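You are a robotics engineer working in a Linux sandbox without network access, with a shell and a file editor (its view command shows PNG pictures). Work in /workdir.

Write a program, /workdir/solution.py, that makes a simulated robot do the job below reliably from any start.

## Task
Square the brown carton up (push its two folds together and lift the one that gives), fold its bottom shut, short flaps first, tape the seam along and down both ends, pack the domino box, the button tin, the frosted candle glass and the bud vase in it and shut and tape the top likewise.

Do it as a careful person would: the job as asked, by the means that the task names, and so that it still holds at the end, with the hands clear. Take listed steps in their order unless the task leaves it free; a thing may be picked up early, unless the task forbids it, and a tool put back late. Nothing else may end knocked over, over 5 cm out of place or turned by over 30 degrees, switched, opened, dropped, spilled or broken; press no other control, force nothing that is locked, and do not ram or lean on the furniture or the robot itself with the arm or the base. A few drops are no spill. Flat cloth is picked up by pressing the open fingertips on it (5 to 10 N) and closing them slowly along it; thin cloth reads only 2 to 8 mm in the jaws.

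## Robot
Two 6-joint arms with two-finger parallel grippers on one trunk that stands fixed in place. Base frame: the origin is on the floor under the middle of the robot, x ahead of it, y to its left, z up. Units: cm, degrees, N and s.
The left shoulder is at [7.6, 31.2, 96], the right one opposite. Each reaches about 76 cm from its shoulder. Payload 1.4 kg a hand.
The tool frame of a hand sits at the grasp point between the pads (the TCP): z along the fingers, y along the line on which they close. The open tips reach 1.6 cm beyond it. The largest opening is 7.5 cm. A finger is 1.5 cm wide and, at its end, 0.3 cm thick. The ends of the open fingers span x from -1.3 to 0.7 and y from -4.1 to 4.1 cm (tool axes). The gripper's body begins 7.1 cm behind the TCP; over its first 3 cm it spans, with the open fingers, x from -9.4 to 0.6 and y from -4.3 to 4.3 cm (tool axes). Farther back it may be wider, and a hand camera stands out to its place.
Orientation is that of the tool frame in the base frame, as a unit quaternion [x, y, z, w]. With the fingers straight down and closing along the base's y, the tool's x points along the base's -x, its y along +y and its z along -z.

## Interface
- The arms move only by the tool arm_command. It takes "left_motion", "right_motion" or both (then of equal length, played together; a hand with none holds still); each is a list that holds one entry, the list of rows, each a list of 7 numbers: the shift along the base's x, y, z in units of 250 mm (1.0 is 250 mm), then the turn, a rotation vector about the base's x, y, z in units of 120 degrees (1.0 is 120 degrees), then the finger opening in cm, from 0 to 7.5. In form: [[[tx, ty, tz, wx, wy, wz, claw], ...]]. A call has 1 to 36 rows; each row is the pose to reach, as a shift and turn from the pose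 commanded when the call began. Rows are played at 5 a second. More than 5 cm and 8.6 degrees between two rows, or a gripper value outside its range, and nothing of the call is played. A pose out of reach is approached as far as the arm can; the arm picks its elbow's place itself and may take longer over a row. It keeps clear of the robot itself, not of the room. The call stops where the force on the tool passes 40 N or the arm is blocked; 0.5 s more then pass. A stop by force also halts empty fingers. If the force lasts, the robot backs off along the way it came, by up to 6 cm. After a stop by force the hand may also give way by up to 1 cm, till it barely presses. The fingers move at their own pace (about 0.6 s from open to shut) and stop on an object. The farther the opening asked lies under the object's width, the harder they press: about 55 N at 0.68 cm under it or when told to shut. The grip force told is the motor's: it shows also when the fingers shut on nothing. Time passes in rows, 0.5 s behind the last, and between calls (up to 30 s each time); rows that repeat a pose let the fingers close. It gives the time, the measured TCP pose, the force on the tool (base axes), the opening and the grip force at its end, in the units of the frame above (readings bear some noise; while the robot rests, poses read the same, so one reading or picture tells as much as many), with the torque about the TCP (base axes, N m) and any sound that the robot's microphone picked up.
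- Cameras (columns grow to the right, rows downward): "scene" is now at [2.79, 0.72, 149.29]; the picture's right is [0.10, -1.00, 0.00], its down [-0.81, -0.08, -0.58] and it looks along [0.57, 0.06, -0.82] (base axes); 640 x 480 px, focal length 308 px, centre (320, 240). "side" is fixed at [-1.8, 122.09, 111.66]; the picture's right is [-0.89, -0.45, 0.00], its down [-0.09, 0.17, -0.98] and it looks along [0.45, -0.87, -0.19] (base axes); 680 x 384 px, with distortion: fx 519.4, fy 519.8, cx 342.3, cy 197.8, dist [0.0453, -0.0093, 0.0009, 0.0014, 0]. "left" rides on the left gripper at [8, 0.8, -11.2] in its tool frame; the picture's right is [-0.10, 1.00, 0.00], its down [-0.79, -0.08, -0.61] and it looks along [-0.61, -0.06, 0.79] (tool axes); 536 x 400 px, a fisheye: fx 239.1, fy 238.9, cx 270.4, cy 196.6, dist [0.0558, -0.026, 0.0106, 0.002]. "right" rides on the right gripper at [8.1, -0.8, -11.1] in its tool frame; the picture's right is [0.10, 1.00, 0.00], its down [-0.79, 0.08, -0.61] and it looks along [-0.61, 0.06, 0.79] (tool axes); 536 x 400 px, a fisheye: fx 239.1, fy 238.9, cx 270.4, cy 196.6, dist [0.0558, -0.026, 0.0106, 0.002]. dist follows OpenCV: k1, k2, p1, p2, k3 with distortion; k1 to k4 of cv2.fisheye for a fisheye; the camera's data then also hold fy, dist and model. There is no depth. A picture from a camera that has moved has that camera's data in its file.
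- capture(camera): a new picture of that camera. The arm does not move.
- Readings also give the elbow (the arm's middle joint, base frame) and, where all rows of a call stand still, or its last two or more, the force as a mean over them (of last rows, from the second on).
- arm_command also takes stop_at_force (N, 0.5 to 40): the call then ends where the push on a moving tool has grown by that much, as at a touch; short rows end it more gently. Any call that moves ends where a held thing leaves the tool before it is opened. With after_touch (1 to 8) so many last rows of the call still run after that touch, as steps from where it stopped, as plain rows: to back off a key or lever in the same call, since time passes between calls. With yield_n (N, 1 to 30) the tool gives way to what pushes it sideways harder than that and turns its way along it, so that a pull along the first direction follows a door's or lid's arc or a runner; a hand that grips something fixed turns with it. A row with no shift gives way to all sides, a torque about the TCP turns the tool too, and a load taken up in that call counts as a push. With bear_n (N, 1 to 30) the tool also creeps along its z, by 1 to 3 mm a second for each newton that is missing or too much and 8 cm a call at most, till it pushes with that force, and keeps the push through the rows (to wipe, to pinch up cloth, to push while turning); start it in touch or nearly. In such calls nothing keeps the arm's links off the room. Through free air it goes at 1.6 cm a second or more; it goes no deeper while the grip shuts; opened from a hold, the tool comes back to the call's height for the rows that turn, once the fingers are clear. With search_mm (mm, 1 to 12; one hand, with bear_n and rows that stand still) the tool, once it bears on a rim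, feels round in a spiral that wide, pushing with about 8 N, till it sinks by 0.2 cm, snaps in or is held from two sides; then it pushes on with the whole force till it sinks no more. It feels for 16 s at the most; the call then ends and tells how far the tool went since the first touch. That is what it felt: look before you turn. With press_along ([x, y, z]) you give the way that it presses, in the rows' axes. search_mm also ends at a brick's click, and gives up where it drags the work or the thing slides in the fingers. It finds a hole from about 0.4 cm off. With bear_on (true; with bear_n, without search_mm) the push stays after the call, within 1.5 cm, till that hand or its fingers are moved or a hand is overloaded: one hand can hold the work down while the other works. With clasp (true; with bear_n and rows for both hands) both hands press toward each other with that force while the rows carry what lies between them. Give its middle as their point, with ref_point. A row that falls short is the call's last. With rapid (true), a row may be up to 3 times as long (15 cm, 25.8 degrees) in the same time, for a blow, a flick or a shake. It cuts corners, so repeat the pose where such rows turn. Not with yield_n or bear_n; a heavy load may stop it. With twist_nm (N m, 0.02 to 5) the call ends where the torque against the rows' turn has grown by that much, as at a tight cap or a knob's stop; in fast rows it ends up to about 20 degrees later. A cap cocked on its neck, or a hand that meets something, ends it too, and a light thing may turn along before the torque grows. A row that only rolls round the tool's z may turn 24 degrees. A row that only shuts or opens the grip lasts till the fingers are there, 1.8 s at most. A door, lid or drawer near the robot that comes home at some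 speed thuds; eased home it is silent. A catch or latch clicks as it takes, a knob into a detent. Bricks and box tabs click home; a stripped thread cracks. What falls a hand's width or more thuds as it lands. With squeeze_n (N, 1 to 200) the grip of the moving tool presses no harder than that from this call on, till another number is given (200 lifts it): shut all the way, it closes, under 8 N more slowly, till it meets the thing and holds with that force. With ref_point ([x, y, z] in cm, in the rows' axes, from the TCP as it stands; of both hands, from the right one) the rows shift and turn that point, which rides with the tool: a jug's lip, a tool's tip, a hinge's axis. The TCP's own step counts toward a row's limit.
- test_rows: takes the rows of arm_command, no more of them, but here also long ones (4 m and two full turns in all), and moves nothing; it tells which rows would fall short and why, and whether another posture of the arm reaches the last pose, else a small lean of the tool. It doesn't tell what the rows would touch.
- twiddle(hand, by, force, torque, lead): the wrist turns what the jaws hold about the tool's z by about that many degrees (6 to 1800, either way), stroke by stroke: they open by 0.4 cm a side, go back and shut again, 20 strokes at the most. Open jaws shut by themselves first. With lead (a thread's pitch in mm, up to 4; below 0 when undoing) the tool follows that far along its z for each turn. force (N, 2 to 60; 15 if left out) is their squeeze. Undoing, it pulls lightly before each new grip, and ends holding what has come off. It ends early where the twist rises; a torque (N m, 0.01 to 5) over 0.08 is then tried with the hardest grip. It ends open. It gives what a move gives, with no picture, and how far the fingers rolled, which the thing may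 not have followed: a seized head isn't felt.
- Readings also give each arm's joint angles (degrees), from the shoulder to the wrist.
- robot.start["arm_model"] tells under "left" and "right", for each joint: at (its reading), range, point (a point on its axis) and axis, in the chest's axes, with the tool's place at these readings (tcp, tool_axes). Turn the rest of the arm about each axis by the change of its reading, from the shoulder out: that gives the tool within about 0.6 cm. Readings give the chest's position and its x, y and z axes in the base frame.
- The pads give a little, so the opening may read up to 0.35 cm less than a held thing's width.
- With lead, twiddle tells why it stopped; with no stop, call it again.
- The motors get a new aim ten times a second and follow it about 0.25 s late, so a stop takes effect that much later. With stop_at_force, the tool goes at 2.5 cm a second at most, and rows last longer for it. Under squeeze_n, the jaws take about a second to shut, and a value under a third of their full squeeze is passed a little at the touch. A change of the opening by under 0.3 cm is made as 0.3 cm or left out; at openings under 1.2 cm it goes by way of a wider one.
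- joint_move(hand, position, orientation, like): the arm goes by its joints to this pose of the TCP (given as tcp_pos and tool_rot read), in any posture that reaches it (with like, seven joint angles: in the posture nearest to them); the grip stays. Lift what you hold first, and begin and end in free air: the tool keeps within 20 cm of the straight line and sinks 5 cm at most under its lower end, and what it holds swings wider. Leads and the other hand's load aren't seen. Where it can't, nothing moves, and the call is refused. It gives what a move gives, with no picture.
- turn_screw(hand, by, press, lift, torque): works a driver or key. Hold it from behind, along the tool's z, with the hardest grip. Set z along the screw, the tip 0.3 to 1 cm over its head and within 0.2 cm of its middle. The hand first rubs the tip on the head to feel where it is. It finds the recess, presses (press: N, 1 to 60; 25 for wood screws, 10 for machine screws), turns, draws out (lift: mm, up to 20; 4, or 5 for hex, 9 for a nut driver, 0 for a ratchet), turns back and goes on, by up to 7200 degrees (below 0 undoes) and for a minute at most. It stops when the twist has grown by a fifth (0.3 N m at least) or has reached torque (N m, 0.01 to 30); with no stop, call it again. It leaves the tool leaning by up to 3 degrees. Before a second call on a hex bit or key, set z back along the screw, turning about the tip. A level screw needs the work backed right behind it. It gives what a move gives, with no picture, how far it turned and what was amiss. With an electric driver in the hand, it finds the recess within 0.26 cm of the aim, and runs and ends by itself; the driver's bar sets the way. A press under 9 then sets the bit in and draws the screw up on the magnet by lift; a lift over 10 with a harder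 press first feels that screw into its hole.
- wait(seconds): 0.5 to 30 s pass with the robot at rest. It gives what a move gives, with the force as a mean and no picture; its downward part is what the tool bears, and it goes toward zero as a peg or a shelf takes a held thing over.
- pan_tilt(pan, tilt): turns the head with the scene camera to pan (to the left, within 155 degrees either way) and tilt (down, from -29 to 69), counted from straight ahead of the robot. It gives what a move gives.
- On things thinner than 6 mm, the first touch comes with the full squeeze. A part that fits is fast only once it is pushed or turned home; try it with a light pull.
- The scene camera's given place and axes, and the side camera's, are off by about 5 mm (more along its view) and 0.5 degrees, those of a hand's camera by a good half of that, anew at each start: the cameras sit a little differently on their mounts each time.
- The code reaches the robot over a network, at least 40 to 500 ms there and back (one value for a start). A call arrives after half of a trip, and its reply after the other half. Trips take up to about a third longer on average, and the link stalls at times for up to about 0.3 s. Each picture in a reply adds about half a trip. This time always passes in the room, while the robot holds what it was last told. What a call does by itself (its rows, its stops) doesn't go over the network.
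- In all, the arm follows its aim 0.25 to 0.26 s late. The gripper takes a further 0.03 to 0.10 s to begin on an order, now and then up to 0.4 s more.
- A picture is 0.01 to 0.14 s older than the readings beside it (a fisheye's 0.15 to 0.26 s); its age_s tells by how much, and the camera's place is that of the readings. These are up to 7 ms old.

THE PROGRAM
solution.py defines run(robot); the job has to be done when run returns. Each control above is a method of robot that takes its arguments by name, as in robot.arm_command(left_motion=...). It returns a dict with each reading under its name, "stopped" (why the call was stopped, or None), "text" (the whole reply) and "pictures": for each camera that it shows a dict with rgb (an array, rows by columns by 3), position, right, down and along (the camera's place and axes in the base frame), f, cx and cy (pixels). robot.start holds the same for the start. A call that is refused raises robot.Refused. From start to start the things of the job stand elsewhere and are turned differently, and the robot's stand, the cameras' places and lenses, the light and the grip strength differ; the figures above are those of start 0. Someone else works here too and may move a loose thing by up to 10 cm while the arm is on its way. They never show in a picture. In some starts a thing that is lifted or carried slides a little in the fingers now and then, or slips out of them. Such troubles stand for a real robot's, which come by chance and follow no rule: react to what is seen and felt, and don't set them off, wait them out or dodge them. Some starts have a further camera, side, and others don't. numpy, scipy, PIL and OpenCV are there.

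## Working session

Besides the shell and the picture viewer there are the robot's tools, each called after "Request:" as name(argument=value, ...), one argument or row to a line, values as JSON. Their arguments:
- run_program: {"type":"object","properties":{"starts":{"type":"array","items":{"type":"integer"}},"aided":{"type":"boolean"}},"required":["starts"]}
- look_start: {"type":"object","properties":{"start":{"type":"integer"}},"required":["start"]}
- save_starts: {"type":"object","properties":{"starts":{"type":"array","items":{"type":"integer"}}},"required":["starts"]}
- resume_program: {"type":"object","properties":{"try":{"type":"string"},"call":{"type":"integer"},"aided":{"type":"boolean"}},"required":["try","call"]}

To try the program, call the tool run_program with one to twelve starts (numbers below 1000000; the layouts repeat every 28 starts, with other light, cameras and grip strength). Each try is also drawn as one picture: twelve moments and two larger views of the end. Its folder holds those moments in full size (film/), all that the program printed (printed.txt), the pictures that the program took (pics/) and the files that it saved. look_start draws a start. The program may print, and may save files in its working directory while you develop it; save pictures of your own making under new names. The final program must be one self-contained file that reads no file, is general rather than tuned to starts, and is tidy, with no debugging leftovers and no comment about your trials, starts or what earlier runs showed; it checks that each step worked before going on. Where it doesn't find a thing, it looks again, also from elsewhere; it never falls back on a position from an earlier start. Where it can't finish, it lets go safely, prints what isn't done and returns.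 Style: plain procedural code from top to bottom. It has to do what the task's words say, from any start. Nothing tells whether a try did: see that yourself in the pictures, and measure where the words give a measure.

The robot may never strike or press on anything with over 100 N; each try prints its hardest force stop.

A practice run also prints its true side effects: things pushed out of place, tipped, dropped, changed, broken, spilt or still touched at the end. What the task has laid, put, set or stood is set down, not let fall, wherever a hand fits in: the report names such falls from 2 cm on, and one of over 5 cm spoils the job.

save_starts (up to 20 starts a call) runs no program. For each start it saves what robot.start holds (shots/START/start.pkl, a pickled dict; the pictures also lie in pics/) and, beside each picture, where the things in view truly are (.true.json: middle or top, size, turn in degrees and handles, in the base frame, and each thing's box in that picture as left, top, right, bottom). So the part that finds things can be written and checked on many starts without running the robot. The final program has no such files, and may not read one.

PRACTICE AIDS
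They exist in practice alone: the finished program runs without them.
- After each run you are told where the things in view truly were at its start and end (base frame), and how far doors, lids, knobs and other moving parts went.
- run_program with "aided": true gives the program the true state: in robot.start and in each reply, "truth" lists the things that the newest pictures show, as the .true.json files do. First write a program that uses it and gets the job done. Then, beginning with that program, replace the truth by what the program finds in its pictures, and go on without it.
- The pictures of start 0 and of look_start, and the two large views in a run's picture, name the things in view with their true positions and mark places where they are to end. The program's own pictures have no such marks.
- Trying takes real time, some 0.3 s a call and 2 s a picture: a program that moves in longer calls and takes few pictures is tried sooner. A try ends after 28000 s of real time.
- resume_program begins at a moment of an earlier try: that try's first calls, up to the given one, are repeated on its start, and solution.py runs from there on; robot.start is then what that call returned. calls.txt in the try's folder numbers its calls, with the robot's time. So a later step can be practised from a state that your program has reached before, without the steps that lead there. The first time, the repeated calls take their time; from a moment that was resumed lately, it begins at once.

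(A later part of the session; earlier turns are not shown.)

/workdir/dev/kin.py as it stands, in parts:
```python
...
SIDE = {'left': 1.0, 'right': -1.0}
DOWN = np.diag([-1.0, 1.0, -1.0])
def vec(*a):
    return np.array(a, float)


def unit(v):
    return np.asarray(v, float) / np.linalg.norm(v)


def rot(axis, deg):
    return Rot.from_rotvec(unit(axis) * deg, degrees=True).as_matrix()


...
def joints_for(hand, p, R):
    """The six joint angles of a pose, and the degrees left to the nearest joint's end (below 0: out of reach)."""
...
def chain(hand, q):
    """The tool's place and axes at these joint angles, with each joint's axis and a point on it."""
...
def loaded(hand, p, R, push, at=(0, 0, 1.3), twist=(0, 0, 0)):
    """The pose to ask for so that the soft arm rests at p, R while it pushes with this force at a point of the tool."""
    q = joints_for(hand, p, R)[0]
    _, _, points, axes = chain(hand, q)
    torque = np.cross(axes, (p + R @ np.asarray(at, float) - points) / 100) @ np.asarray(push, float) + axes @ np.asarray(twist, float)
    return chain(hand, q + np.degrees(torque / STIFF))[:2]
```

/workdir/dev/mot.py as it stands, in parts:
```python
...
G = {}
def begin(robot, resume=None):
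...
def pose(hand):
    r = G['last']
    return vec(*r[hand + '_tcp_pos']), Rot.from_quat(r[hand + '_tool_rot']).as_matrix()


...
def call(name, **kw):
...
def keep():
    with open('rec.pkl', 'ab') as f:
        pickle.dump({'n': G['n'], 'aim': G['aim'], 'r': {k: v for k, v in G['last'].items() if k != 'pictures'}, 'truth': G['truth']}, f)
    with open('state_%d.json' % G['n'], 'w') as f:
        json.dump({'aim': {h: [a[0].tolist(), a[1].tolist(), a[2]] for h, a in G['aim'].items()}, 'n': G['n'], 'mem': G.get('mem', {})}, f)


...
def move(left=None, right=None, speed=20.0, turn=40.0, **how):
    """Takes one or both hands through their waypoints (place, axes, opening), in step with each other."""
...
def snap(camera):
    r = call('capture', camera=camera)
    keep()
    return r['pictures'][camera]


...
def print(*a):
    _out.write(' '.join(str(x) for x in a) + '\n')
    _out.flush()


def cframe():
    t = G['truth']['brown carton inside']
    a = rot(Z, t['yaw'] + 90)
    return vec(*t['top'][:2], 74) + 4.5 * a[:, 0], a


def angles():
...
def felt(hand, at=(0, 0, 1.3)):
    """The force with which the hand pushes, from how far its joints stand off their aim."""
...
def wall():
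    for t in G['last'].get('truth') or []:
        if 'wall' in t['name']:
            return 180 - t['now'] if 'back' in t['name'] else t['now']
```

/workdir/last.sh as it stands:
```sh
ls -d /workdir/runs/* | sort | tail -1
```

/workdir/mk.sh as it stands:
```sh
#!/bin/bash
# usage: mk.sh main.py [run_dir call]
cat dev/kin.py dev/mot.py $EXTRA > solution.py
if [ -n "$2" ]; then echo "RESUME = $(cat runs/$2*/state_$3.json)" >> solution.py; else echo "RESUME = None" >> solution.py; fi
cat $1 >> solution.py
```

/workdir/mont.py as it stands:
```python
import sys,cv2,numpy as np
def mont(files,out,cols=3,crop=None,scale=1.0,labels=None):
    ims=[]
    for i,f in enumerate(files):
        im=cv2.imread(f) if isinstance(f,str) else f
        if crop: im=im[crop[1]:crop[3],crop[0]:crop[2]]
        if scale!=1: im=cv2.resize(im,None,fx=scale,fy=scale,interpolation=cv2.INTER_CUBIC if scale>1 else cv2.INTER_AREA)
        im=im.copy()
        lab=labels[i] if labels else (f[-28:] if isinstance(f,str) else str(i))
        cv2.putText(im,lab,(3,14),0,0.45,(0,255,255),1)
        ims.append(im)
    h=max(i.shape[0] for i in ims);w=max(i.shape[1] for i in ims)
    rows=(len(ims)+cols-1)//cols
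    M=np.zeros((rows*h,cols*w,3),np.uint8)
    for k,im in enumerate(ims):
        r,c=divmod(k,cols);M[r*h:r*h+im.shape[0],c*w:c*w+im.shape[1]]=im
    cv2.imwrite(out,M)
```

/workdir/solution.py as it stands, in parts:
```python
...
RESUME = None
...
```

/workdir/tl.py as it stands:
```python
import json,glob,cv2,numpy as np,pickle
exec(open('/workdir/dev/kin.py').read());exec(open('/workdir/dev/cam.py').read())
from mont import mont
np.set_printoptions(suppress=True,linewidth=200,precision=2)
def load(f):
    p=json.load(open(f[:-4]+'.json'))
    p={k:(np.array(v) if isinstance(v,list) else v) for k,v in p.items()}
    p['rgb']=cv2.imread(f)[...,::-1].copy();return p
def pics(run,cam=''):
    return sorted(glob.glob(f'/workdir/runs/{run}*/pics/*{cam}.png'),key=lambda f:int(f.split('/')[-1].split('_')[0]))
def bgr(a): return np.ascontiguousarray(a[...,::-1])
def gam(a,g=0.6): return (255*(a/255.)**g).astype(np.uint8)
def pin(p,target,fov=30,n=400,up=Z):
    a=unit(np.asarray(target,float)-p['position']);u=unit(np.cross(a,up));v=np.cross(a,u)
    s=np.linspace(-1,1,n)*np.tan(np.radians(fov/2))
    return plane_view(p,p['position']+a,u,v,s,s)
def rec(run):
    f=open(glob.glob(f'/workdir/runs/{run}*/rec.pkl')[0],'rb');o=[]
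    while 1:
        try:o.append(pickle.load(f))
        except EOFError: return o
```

```bash
cd /workdir; cat >> dev/kin.py <<'E'


def hand_balls(hand, p, R, opening=0.0):
    """Balls (x, y, z, radius) that fill the fingers, the hand, its camera and the forearm."""
    balls = []
    for z, back, half in ((1.3, -0.7, 0.2), (0.2, -1.8, 0.35), (-1.2, -3.0, 0.55), (-2.8, -4.4, 0.75), (-4.4, -6.0, 0.95), (-6.0, -8.3, 1.15)):
        for x in np.linspace(0.6 - half, back, int(2 - back / 1.3)):
            balls += [(x, s * (opening / 2 + half), z, half) for s in (1, -1)]
    balls += [(x, y, -8.0, 0.95) for x in np.linspace(-8.6, -0.2, 6) for y in np.linspace(-3.5, 3.5, 5)]
    balls += [(-4.4, 0, z, 3.0) for z in (-11, -13, -15, -17.5)] + [(-8.2, 0, -9.6, 1.5)]
    balls += [(x, 0.6 * SIDE[hand], -11.8, 0.6) for x in (0, 1.5, 3, 4.5, 6)] + [(8.4, 0.8 * SIDE[hand], -11.8, 1.7)]
    balls = np.array(balls)
    balls[:, :3] = p + balls[:, :3] @ R.T
    _, _, points, axes = chain(hand, joints_for(hand, p, R)[0])
    arm = [(*(points[4] + SIDE[hand] * d * axes[4]), 4.0) for d in (6.0, 8.0)]
    arm += [(*(points[3] + f * (points[2] - points[3])), 4.0) for f in np.linspace(0, 1, 7)]
    return np.vstack([balls, arm])


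def gap_to_box(balls, middle, axes, half):
    """The least distance from the balls to a box (below 0 inside it)."""
    d = np.abs((balls[:, :3] - middle) @ axes) - half
    return (np.linalg.norm(np.maximum(d, 0), axis=1) + np.minimum(d.max(1), 0) - balls[:, 3]).min()
E
cat >> dev/mot.py <<'E'


def true_things(skip=()):
    out = {}
    for n, t in G['truth'].items():
        if 'size' in t and 'carton' not in n and n not in skip:
            out[n] = (vec(*t['centre']), rot(Z, t['yaw']), vec(*t['size']) / 2)
    return out


def check(hand, p, R, g=0.0, skip=()):
    b = hand_balls(hand, p, R, g)
    gaps = {n: gap_to_box(b, *box) for n, box in true_things(skip).items()}
    n = min(gaps, key=gaps.get)
    room = joints_for(hand, p, R)[1]
    if gaps[n] < 1 or room < 3:
        print('CHECK', hand, n, round(gaps[n], 1), 'room', round(room))
E
cat > dev/e2.py <<'E'
def run(robot):
    begin(robot)
    snap('scene')
    c, A = cframe()
    W = lambda x, y, z: c + A @ vec(x, y, z)
    move(left=(W(2, 12.6, 20), A @ DOWN, 0))
    move(left=(W(2, 12.6, 4), A @ DOWN, 0))
    move(left=(W(2, 12.6, 0.7), A @ DOWN, 0), speed=3)
    move(left=(W(0, 5, 1.0), A @ DOWN, 0), speed=5)
    move(left=(W(0, 7, 3), A @ DOWN, 0), right=(W(0, -33, 16), A @ DOWN, 0))
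    for lean_l, lean_r, up_r in ((28, 28, 0), (28, 28, 0.25), (28, 28, 0.5), (28, 28, 0.7), (15, 15, 0), (28, 10, 0)):
        print('VARIANT', lean_l, lean_r, up_r)
        c, A = cframe()
        RL = A @ rot(X, -lean_l) @ DOWN
        RR = A @ rot(X, lean_r) @ DOWN
        TL = lambda y, z: W(0, y, z) - 1.5 * RL[:, 2]
        TR = lambda y, z: W(0, y, z) - 1.5 * RR[:, 2]
        check('left', TL(12.2, 0), RL); check('right', TR(-27.2, 0), RR)
        move(left=(TL(12.2, 2.5), RL, 0), right=(TR(-27.2, 2.5), RR, 0))
        move(left=(TL(12.2, -1), RL, 0), right=(TR(-27.2, -1), RR, 0), speed=3)
        zl, zr = pose('left')[0][2], pose('right')[0][2]
        h = -0.3 + up_r
        for k in range(4):
            if up_r == 0: break
            move(right=(TR(-27.2, h), RR, 0), speed=3)
            err = zr + up_r - pose('right')[0][2]
            if abs(err) < 0.08: break
            h += err + 0.15 * np.sign(err)
        move(left=(TL(10, -0.8), RL, 0), right=(TR(-25, h), RR, 0), speed=3)
        pl, pr = pose('left')[0], pose('right')[0]
        print('heights', (pl[2] - zl).round(2), (pr[2] - zr).round(2), zl, zr)
        pl[2] = zl
        for F, lift in ((6, 0), (13, 0), (20, 0), (25, 0), (25, 1.5), (25, 3)):
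            r = move(left=(*loaded('left', pl, RL, A @ vec(0, -F, -3)), 0), right=(*loaded('right', pr + lift * Z, RR, A @ vec(0, F, 0)), 0), speed=8)
            if r['stopped'] or wall() > 5: break
        angles()
        print('heights', (pose('left')[0][2] - zl).round(2), (pose('right')[0][2] - zr).round(2), felt('left').round(0), felt('right').round(0))
        if wall() > 5: break
        move(left=(pl, RL, 0), right=(pr, RR, 0))
        move(left=(pl + 2 * Y, RL, 0), right=(pr - 2 * Y, RR, 0))
    snap('scene')
E
./mk.sh dev/e2.py
```

```text
(no output)
```

Request:
run_program(
  starts=[3],
  aided=true,
)

```text
start 3: the program ran to its end; ended at 19 s after 16 calls; force stops 0; side effects: sold carton is still touched; sold carton right is still touched; sold carton back is still touched; picture: runs/012_start3/film.png
truly, at the start (base frame, cm): brown carton middle [34.5, 5.5, 74.2], turned -90.0 degrees; domino box middle [55.8, 20.7, 75.7], turned -171.0 degrees; brown carton inside top [30.0, 5.5, 81.8], turned -90.0 degrees; button tin middle [54.7, 30.5, 75.7], turned 125.0 degrees; frosted candle glass middle [54.8, -4.5, 77.2], turned -79.0 degrees; bud vase middle [51.6, -26.7, 77.6], turned -38.0 degrees; tall shaker middle [31.5, 26.0, 78.7], turned -81.0 degrees; red tape gun middle [39.9, -40.8, 76.9], turned 6.0 degrees; brown carton left wall middle [34.5, 9.0, 74.8], turned to 2.0 degrees (shut 90.0, open 0.0); short shaker middle [27.5, 40.0, 76.7], turned -101.0 degrees; brown carton left bottom flap middle [26.0, 9.0, 74.8], turned to 0.0 degrees (shut 90.0, open 0.0); brown carton left top flap middle [43.0, 9.0, 74.8], turned to 0.0 degrees (shut 90.0, open 0.0); brown carton front bottom flap middle [25.6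, 5.5, 74.2], turned to 0.0 degrees (shut 90.0, open 0.0); brown carton front top flap middle [43.4, 5.5, 74.2], turned to 0.0 degrees (shut 90.0, open 0.0); brown carton right bottom flap middle [26.0, -13.0, 74.4], turned to -0.0 degrees (shut 90.0, open 0.0); brown carton right wall middle [34.5, -13.0, 74.4], turned to 2.0 degrees (shut 90.0, open 0.0)
truly, at the end (base frame, cm): brown carton middle [33.3, 1.7, 74.2], turned -91.0 degrees; domino box middle [55.8, 20.7, 75.7], turned -171.0 degrees; brown carton inside top [28.9, 1.7, 81.9], turned -91.0 degrees; button tin middle [54.7, 30.5, 75.7], turned 125.0 degrees; frosted candle glass middle [54.8, -4.5, 77.2], turned -79.0 degrees; bud vase middle [51.6, -26.7, 77.6], turned -38.0 degrees; brown carton left wall middle [33.4, 5.4, 76.1], turned to 12.0 degrees (shut 90.0, open 0.0); brown carton right wall middle [33.1, -16.7, 75.7], turned to 12.0 degrees (shut 90.0, open 0.0); brown carton left top flap middle [41.9, 5.3, 76.1], turned to 0.0 degrees (shut 90.0, open 0.0); brown carton back wall middle [33.1, -13.0, 77.7], turned to 168.0 degrees (shut 90.0, open 0.0); brown carton left bottom flap middle [24.9, 5.5, 76.1], turned to 0.0 degrees (shut 90.0, open 0.0); brown carton right bottom flap middle [24.6, -16.6, 75.7], turned to -0.0 degrees (shut 90.0, open 0.0); tall shaker middle [31.5, 26.0, 78.7], turned -81.0 degrees; brown carton front top flap middle [42.2, 1.6, 74.2], turned to 0.2 degrees (shut 90.0, open 0.0); brown carton back top flap middle [42.0, -13.1, 77.7], turned to 0.0 degrees (shut 90.0, open 0.0); brown carton front bottom flap middle [24.4, 1.8, 74.2], turned to 0.0 degrees (shut 90.0, open 0.0)
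truly, parts that move: brown carton left wall turns from 90 (shut) to 0 (open) degrees: 2 at the start, 2 to 12 on the way, 12 at the end; brown carton left bottom flap turns from 90 (shut) to 0 (open) degrees: 0 at the start, 0 to 0 on the way, 0 at the end; brown carton left top flap turns from 90 (shut) to 0 (open) degrees: 0 at the start, 0 to 0 on the way, 0 at the end; brown carton front bottom flap turns from 90 (shut) to 0 (open) degrees: 0 at the start, 0 to 0 on the way, 0 at the end; brown carton front top flap turns from 90 (shut) to 0 (open) degrees: 0 at the start, 0 to 0.2 on the way, 0.2 at the end; brown carton right bottom flap turns from 90 (shut) to 0 (open) degrees: -0 at the start, -0 to -0 on the way, -0 at the end; brown carton right wall turns from 90 (shut) to 0 (open) degrees: 2 at the start, 2 to 12 on the way, 12 at the end; brown carton back wall turns from 90 (shut) to 0 (open) degrees: 178 at the start, 168 to 178 on the way, 168 at the end
```

```bash
cd /workdir; R=$(sh last.sh); grep -v '^#' $R/log.txt| sed 's/bot FBLR.* C / /; s/ I .*//' | cut -c1-150; grep -c stopped $R/log.txt 
```

```text
VARIANT 28 28 0
CHECK left tall shaker 0.9 room 50
CHECK right red tape gun 0.1 room 57
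heights 0.03 0.1 75.76 75.27
      wall 11.6  [33.3, 1.7, 74.2] -91.0 0
heights 0.42 3.42 [ -0. -23.  -2.] [ 0. 20.  3.]
0
```

```bash
cd /workdir; cat >> tl.py <<'E'
def trace(run,a=0,b=999,names=('left wall',)):
    for e in rec(run):
        if a<=e['n']<=b:
            r=e['r'];T=e['truth'];c=T.get('brown carton',{})
            print(e['n'],r['time'],'L',r['left_tcp_pos'],r['left_force'],'R',r['right_tcp_pos'],r['right_force'],[T.get('brown carton '+n,{}).get('now') for n in names],c.get('centre'),c.get('yaw'),c.get('tilt'))
E
python3 -c "
from tl import *
trace('012',7,16)"
```

```text
7 10.2 L [32.57, 14.26, 77.18] [3.5, -1.2, -2.2] R [34.22, -27.43, 78.06] [0.2, 1.7, 1.4] [2.0] [33.4, 0.7, 74.2] -88.0 0
8 12.0 L [33.37, 13.53, 75.76] [-1.1, 3.2, 9.8] R [34.79, -27.25, 75.27] [-0.6, -0.7, 5.1] [2.0] [33.4, 0.7, 74.2] -88.0 0
9 13.4 L [33.37, 13.24, 75.79] [-0.3, 11.8, 15.7] R [34.9, -26.38, 75.37] [2.7, -5.6, 5.6] [2.0] [33.4, 0.7, 74.2] -88.0 0
10 14.4 L [33.73, 12.94, 76.0] [-1.1, 2.9, 2.7] R [34.45, -25.09, 76.07] [-3.2, -0.4, 1.5] [2.0] [33.3, 1.7, 74.2] -88.0 0
11 15.4 L [33.81, 12.73, 76.06] [-0.4, 8.8, 1.1] R [34.32, -24.93, 76.1] [-2.5, -7.1, 1.3] [2.0] [33.3, 1.7, 74.2] -88.0 0
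12 16.5 L [33.85, 12.55, 76.12] [-1.2, 15.9, 1.5] R [34.2, -24.73, 76.12] [-2.2, -13.6, 1.1] [2.0] [33.4, 1.7, 74.2] -89.0 0
13 17.5 L [33.87, 12.44, 76.19] [-1.4, 19.5, 0.5] R [34.09, -24.63, 76.15] [-2.6, -18.2, 2.1] [2.1] [33.4, 1.7, 74.2] -89.0 0
14 18.4 L [33.88, 12.46, 76.18] [-0.9, 20.0, 1.7] R [33.5, -24.58, 76.72] [0.6, -19.4, -2.0] [3.9] [33.2, 1.7, 74.2] -90.0 0
15 19.2 L [34.07, 12.4, 76.18] [-0.6, 20.1, 0.7] R [33.35, -24.42, 78.69] [-0.1, -18.3, 0.6] [11.6] [33.3, 1.7, 74.2] -91.0 0
16 19.2 L [34.07, 12.4, 76.18] [-0.6, 20.1, 0.7] R [33.35, -24.42, 78.69] [-0.1, -18.3, 0.6] [11.9] [33.3, 1.7, 74.2] -91.0 0
```

```bash
cd /workdir
cat > dev/e4.py <<'E'
def run(robot):
    begin(robot, RESUME)
    snap('scene')
    c, A = cframe()
    W = lambda x, y, z: c + A @ vec(x, y, z)
    RL = A @ rot(X, -28) @ DOWN
    RR = A @ rot(X, 28) @ DOWN
    pl, pr = pose('left')[0], pose('right')[0]
    arc = lambda a: W(0, -11 - 15 * np.cos(np.radians(a)), 15 * np.sin(np.radians(a)))
    off = pr - arc(wall())
    for a, F in ((20, 12), (30, 8), (40, 6), (50, 6), (60, 6), (70, 6), (80, 6), (90, 6)):
        d = unit(W(0, 11, 0) - arc(a))
        r = move(left=(*loaded('left', pl, RL, -F * A[:, 1] - 2 * Z), 0), right=(*loaded('right', arc(a) + off, RR, F * d), 0), speed=8)
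        angles(); print(a, felt('left').round(1), felt('right').round(1))
    snap('scene'); snap('side')
    move(right=(arc(90) + off + vec(0, -4, 5), RR, 0), speed=5); angles()
    move(left=(pl + vec(0, 1, 8), RL, 0), speed=5); angles()
    for k in range(3):
        call('wait', seconds=3); angles()
    snap('scene')
E
./mk.sh dev/e4.py 012 15
```

```text
(no output)
```

Request:
resume_program(
  try="012_start3",
  call=15,
  aided=true,
)

```text
start 3: the program ran to its end; ended at 44 s after 17 calls; force stops 0; side effects: none; picture: runs/013_start3/film.png
truly, at the start (base frame, cm): brown carton middle [34.5, 5.5, 74.2], turned -90.0 degrees; domino box middle [55.8, 20.7, 75.7], turned -171.0 degrees; brown carton inside top [30.0, 5.5, 81.8], turned -90.0 degrees; button tin middle [54.7, 30.5, 75.7], turned 125.0 degrees; frosted candle glass middle [54.8, -4.5, 77.2], turned -79.0 degrees; bud vase middle [51.6, -26.7, 77.6], turned -38.0 degrees; tall shaker middle [31.5, 26.0, 78.7], turned -81.0 degrees; red tape gun middle [39.9, -40.8, 76.9], turned 6.0 degrees; brown carton left wall middle [34.5, 9.0, 74.8], turned to 2.0 degrees (shut 90.0, open 0.0); short shaker middle [27.5, 40.0, 76.7], turned -101.0 degrees; brown carton left bottom flap middle [26.0, 9.0, 74.8], turned to 0.0 degrees (shut 90.0, open 0.0); brown carton left top flap middle [43.0, 9.0, 74.8], turned to 0.0 degrees (shut 90.0, open 0.0); brown carton front bottom flap middle [25.6, 5.5, 74.2], turned to 0.0 degrees (shut 90.0, open 0.0); brown carton front top flap middle [43.4, 5.5, 74.2], turned to 0.0 degrees (shut 90.0, open 0.0); brown carton right bottom flap middle [26.0, -13.0, 74.4], turned to -0.0 degrees (shut 90.0, open 0.0); brown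 carton right wall middle [34.5, -13.0, 74.4], turned to 2.0 degrees (shut 90.0, open 0.0)
truly, at the end (base frame, cm): brown carton middle [33.2, -0.7, 74.2], turned -90.0 degrees; domino box middle [55.8, 20.7, 75.7], turned -171.0 degrees; brown carton inside top [28.8, -0.7, 81.8], turned -90.0 degrees; button tin middle [54.7, 30.5, 75.7], turned 125.0 degrees; frosted candle glass middle [54.8, -4.5, 77.2], turned -79.0 degrees; bud vase middle [51.6, -26.7, 77.6], turned -38.0 degrees; brown carton left wall middle [33.2, 4.3, 78.9], turned to 35.6 degrees (shut 90.0, open 0.0); brown carton back wall middle [33.3, -12.9, 83.3], turned to 144.4 degrees (shut 90.0, open 0.0); brown carton left top flap middle [41.7, 4.3, 78.8], turned to 1.4 degrees (shut 90.0, open 0.0); tall shaker middle [31.5, 26.0, 78.7], turned -81.0 degrees; brown carton left bottom flap middle [24.7, 4.3, 78.9], turned to 0.0 degrees (shut 90.0, open 0.0); brown carton back bottom flap middle [24.4, -12.9, 83.3], turned to 0.0 degrees (shut 90.0, open 0.0); brown carton back top flap middle [42.1, -12.9, 83.3], turned to 0.0 degrees (shut 90.0, open 0.0); brown carton right wall middle [33.3, -17.9, 78.6], turned to 35.6 degrees (shut 90.0, open 0.0); brown carton right bottom flap middle [24.8, -18.0, 78.6], turned to -0.0 degrees (shut 90.0, open 0.0); brown carton right top flap middle [41.8, -17.9, 78.6], turned to 0.0 degrees (shut 90.0, open 0.0)
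truly, parts that move: brown carton left wall turns from 90 (shut) to 0 (open) degrees: 2 at the start, 2 to 93.1 on the way, 35.6 at the end; brown carton left bottom flap turns from 90 (shut) to 0 (open) degrees: 0 at the start, 0 to 0 on the way, 0 at the end; brown carton left top flap turns from 90 (shut) to 0 (open) degrees: 0 at the start, 0 to 4 on the way, 1.4 at the end; brown carton front bottom flap turns from 90 (shut) to 0 (open) degrees: 0 at the start, 0 to 0 on the way, 0 at the end; brown carton front top flap turns from 90 (shut) to 0 (open) degrees: 0 at the start, 0 to 0.2 on the way, 0.2 at the end; brown carton right bottom flap turns from 90 (shut) to 0 (open) degrees: -0 at the start, -0 to -0 on the way, -0 at the end; brown carton right wall turns from 90 (shut) to 0 (open) degrees: 2 at the start, 2 to 93.1 on the way, 35.6 at the end; brown carton back wall turns from 90 (shut) to 0 (open) degrees: 178 at the start, 86.9 to 178 on the way, 144.4 at the end
```

```bash
cd /workdir; R=$(sh last.sh); grep -v '^#' $R/log.txt| sed 's/ I .*//' | cut -c1-150; grep -c stopped $R/log.txt 
```

```text
      wall 21.2 bot FBLR - - 0 -0 top 0 0 0 0 C [33.5, 1.8, 74.2] -91.0 0
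20 [ -0.5 -12.5  -2.5] [ 0.5 11.3 -3.4]
      wall 27.5 bot FBLR - - 0 -0 top 0 0 0 0 C [33.5, 2.0, 74.2] -91.0 0
30 [-0.4 -9.3 -2.5] [0.  5.8 1.3]
      wall 36.6 bot FBLR - - 0 -0 top 0 0 0 0 C [33.5, 2.0, 74.2] -92.0 0
40 [-0.4 -7.5 -2.4] [0.2 4.4 1.3]
      wall 46.3 bot FBLR - - 0 -0 top 0 0 0 0 C [33.5, 2.0, 74.2] -92.0 0
50 [-0.5 -7.6 -2.4] [0.1 4.8 0.3]
      wall 57.7 bot FBLR - - 0 -0 top 0 0 0 0 C [33.5, 2.0, 74.2] -92.0 0
60 [-0.5 -7.5 -2.3] [ 0.2  5.4 -2.1]
      wall 68.9 bot FBLR - - 0 -0 top 0 0 0 0 C [33.5, 1.9, 74.2] -92.0 0
70 [-0.4 -7.5 -2.3] [ 0.3  5.2 -3.5]
      wall 81.1 bot FBLR - - 0 -0 top 0 0 0 0 C [33.5, 1.9, 74.3] -92.0 0
80 [-0.4 -7.5 -2.3] [ 0.3  4.  -3.9]
      wall 93.1 bot FBLR - - 0 -0 top 0 0 4 0 C [33.2, 1.1, 74.4] -93.0 1
90 [-0.4 -5.7 -1.5] [ 0.8  4.9 -5.2]
      wall 73.2 bot FBLR - - 0 -0 top 0 0 2 0 C [33.5, 0.1, 76.3] -91.0 9
      wall 35.6 bot FBLR - 0 0 -0 top - 0 1 0 C [33.2, -0.7, 74.2] -90.0 0
      wall 35.6 bot FBLR - 0 0 -0 top - 0 1 0 C [33.2, -0.7, 74.2] -90.0 0
      wall 35.6 bot FBLR - 0 0 -0 top - 0 1 0 C [33.2, -0.7, 74.2] -90.0 0
      wall 35.6 bot FBLR - 0 0 -0 top - 0 1 0 C [33.2, -0.7, 74.2] -90.0 0
0
```

```bash
cd /workdir; cat runs/013*/calls.txt | sed -n '14,19p'; grep '^#' runs/013*/log.txt | cut -c1-20 | head -3
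cat > dev/e4.py <<'E'
def run(robot):
    begin(robot, RESUME)
    snap('scene')
    c, A = cframe()
    W = lambda x, y, z: c + A @ vec(x, y, z)
    RL = A @ rot(X, -28) @ DOWN
    RR = A @ rot(X, 28) @ DOWN
    pl, pr = pose('left')[0], pose('right')[0]
    arc = lambda a, r=15: W(0, -11 - r * np.cos(np.radians(a)), r * np.sin(np.radians(a)))
    off = pr - arc(wall())
    def go(pairs):
        move(left=[(*loaded('left', pl, RL, -F * A[:, 1] - 2 * Z), 0) for a, F in pairs], right=[(*loaded('right', arc(a) + off, RR, F * unit(W(0, 11, 0) - arc(a))), 0) for a, F in pairs], speed=8)
    go(((20, 12), (30, 8), (40, 6)))
    for top, hold in ((40, 0), (60, 0), (80, 0), (80, 0), (80, 10), (80, 30)):
        a0 = wall()
        go([(a, 5) for a in np.linspace(a0, top, 4)])
        w0 = wall()
        if hold: call('wait', seconds=hold)
        w1 = wall(); f = felt('right').round(1)
        go([(a, 1) for a in np.linspace(top, 8 + top / 5, 5)])
        w2 = wall()
        call('wait', seconds=3)
        print(top, hold, w0, w1, f, '->', w2, wall())
        c, A = cframe()
    go([(a, 5) for a in np.linspace(wall(), 80, 4)])
    angles()
    move(right=(*loaded('right', arc(85) + off, RR, vec(0, 3, -8)), 0), speed=8); angles()
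    move(left=(pl + vec(0, 2, 1), RL, 0), speed=4); angles()
    move(left=[(pl + vec(0, 4, 15), RL, 0), (pl + vec(0, 20, 20), RL, 0)], speed=10); angles()
    keep(); snap('scene'); snap('side')
E
./mk.sh dev/e4.py 012 15
```

```text
14 18.4 s arm_command
15 19.2 s arm_command
16 19.3 s capture
17 20.6 s arm_command
18 21.6 s arm_command
19 22.7 s arm_command
#17  t=20.6 | L p[34
#18  t=21.6 | L p[34
#19  t=22.7 | L p[34
```

Request:
resume_program(
  try="012_start3",
  call=15,
  aided=true,
)

```text
start 3: the program ran to its end; ended at 128 s after 28 calls; force stops 0; side effects: sold carton right is still touched; picture: runs/014_start3/film.png
truly, at the start (base frame, cm): brown carton middle [34.5, 5.5, 74.2], turned -90.0 degrees; domino box middle [55.8, 20.7, 75.7], turned -171.0 degrees; brown carton inside top [30.0, 5.5, 81.8], turned -90.0 degrees; button tin middle [54.7, 30.5, 75.7], turned 125.0 degrees; frosted candle glass middle [54.8, -4.5, 77.2], turned -79.0 degrees; bud vase middle [51.6, -26.7, 77.6], turned -38.0 degrees; tall shaker middle [31.5, 26.0, 78.7], turned -81.0 degrees; red tape gun middle [39.9, -40.8, 76.9], turned 6.0 degrees; brown carton left wall middle [34.5, 9.0, 74.8], turned to 2.0 degrees (shut 90.0, open 0.0); short shaker middle [27.5, 40.0, 76.7], turned -101.0 degrees; brown carton left bottom flap middle [26.0, 9.0, 74.8], turned to 0.0 degrees (shut 90.0, open 0.0); brown carton left top flap middle [43.0, 9.0, 74.8], turned to 0.0 degrees (shut 90.0, open 0.0); brown carton front bottom flap middle [25.6, 5.5, 74.2], turned to 0.0 degrees (shut 90.0, open 0.0); brown carton front top flap middle [43.4, 5.5, 74.2], turned to 0.0 degrees (shut 90.0, open 0.0); brown carton right bottom flap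 middle [26.0, -13.0, 74.4], turned to -0.0 degrees (shut 90.0, open 0.0); brown carton right wall middle [34.5, -13.0, 74.4], turned to 2.0 degrees (shut 90.0, open 0.0)
truly, at the end (base frame, cm): brown carton middle [33.5, 1.6, 74.2], turned -90.0 degrees; domino box middle [55.8, 20.7, 75.7], turned -171.0 degrees; brown carton inside top [29.1, 1.6, 81.8], turned -90.0 degrees; button tin middle [54.7, 30.5, 75.7], turned 125.0 degrees; frosted candle glass middle [54.8, -4.5, 77.2], turned -79.0 degrees; bud vase middle [51.6, -26.7, 77.6], turned -38.0 degrees; brown carton right wall middle [33.6, -10.1, 81.8], turned to 86.0 degrees (shut 90.0, open 0.0); brown carton back wall middle [33.6, 0.6, 89.5], turned to 94.0 degrees (shut 90.0, open 0.0); brown carton right top flap middle [42.1, -10.0, 81.8], turned to 0.0 degrees (shut 90.0, open 0.0); brown carton right bottom flap middle [25.1, -10.2, 81.8], turned to -0.0 degrees (shut 90.0, open 0.0); brown carton back top flap middle [42.4, 0.6, 89.5], turned to 0.0 degrees (shut 90.0, open 0.0); brown carton back bottom flap middle [24.7, 0.5, 89.5], turned to 0.0 degrees (shut 90.0, open 0.0); tall shaker middle [31.5, 26.0, 78.7], turned -81.0 degrees; short shaker middle [27.5, 40.0, 76.7], turned -101.0 degrees; brown carton front bottom flap middle [24.7, 1.5, 74.2], turned to 0.0 degrees (shut 90.0, open 0.0); brown carton left wall middle [33.5, 12.3, 81.9], turned to 86.0 degrees (shut 90.0, open 0.0)
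truly, parts that move: brown carton left wall turns from 90 (shut) to 0 (open) degrees: 2 at the start, 2 to 86.5 on the way, 86 at the end; brown carton left bottom flap turns from 90 (shut) to 0 (open) degrees: 0 at the start, 0 to 0 on the way, 0 at the end; brown carton left top flap turns from 90 (shut) to 0 (open) degrees: 0 at the start, 0 to 0.9 on the way, 0.9 at the end; brown carton front bottom flap turns from 90 (shut) to 0 (open) degrees: 0 at the start, 0 to 0 on the way, 0 at the end; brown carton front top flap turns from 90 (shut) to 0 (open) degrees: 0 at the start, 0 to 0.2 on the way, 0.2 at the end; brown carton right bottom flap turns from 90 (shut) to 0 (open) degrees: -0 at the start, -0 to -0 on the way, -0 at the end; brown carton right wall turns from 90 (shut) to 0 (open) degrees: 2 at the start, 2 to 86.5 on the way, 86 at the end; brown carton back wall turns from 90 (shut) to 0 (open) degrees: 168.4 at the start, 93.5 to 168.4 on the way, 94 at the end
```

```bash
cd /workdir; R=$(sh last.sh); grep -v '^#' $R/log.txt| sed 's/ I .*//' | cut -c1-150; grep -c stopped $R/log.txt 
```

```text
40 0 37.4 37.4 [0.1 4.1 0.5] -> 18.2 18.0
60 0 58.4 58.4 [ 0.2  5.7 -2.6] -> 22.4 22.2
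80 0 83.2 83.2 [ 0.2  2.8 -3.4] -> 27.4 27.2
80 0 83.0 83.0 [ 0.4  3.5 -3.9] -> 27.1 26.9
80 10 83.5 84.1 [ 0.3  3.  -3.7] -> 27.5 26.9
80 30 84.0 84.9 [ 0.2  2.  -2.7] -> 28.2 28.0
      wall 83.0 bot FBLR - 0 0 -0 top 0 0 0 - C [33.5, 1.6, 74.3] -90.0 1
      wall 86.5 bot FBLR - 0 0 -0 top 0 0 1 - C [33.5, 1.6, 74.3] -90.0 1
      wall 85.9 bot FBLR - 0 0 -0 top 0 0 1 - C [33.5, 1.6, 74.2] -90.0 0
      wall 86.0 bot FBLR 0 0 - -0 top 0 0 - - C [33.5, 1.6, 74.2] -90.0 0
0
```

```bash
cd /workdir && ls -la . dev runs && cat mk.sh
```

```text
.:
total 68
drwxr-xr-x  8 agent agent  4096 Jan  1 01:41 .
drwxr-xr-x 22 root  root   4096 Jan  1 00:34 ..
drwxr-xr-x  2 agent agent  4096 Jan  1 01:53 dev
-rw-r--r--  1 agent agent    39 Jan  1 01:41 last.sh
-rwxr-xr-x  1 agent agent   247 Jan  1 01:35 mk.sh
-rw-r--r--  1 agent agent   813 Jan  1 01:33 mont.py
drwxr-xr-x  2 agent agent  4096 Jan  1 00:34 pics
drwxr-xr-x 14 agent agent  4096 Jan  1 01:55 runs
drwxr-xr-x 30 agent agent  4096 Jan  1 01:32 shots
-rw-r--r--  1 agent agent 12710 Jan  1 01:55 solution.py
drwxr-xr-x  3 agent agent  4096 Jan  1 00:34 start0
-rw-r--r--  1 agent agent  1400 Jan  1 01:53 tl.py
drwxr-xr-x  2 agent agent  4096 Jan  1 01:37 v

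dev:
total 44
drwxr-xr-x 2 agent agent 4096 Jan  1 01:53 .
drwxr-xr-x 8 agent agent 4096 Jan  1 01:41 ..
-rw-r--r-- 1 agent agent 1744 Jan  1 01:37 cam.py
-rw-r--r-- 1 agent agent 1075 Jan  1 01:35 e1.py
-rw-r--r-- 1 agent agent 2149 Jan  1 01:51 e2.py
-rw-r--r-- 1 agent agent  504 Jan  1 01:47 e3.py
-rw-r--r-- 1 agent agent 1417 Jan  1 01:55 e4.py
-rw-r--r-- 1 agent agent 4336 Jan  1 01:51 kin.py
-rw-r--r-- 1 agent agent 6375 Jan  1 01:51 mot.py

runs:
total 56
drwxr-xr-x 14 agent agent 4096 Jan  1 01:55 .
drwxr-xr-x  8 agent agent 4096 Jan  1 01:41 ..
drwxr-xr-x  4 agent agent 4096 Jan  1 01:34 003_start3
drwxr-xr-x  4 agent agent 4096 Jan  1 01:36 004_start3
drwxr-xr-x  4 agent agent 4096 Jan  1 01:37 005_start3
drwxr-xr-x  4 agent agent 4096 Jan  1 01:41 006_start2
drwxr-xr-x  4 agent agent 4096 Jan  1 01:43 007_start2
drwxr-xr-x  4 agent agent 4096 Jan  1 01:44 008_start2
drwxr-xr-x  4 agent agent 4096 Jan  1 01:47 009_start2
drwxr-xr-x  4 agent agent 4096 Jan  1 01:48 010_start2
drwxr-xr-x  4 agent agent 4096 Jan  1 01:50 011_start6
drwxr-xr-x  4 agent agent 4096 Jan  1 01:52 012_start3
drwxr-xr-x  4 agent agent 4096 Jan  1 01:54 013_start3
drwxr-xr-x  4 agent agent 4096 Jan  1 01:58 014_start3
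#!/bin/bash
# usage: mk.sh main.py [run_dir call]
cat dev/kin.py dev/mot.py $EXTRA > solution.py
if [ -n "$2" ]; then echo "RESUME = $(cat runs/$2*/state_$3.json)" >> solution.py; else echo "RESUME = None" >> solution.py; fi
cat $1 >> solution.py
```

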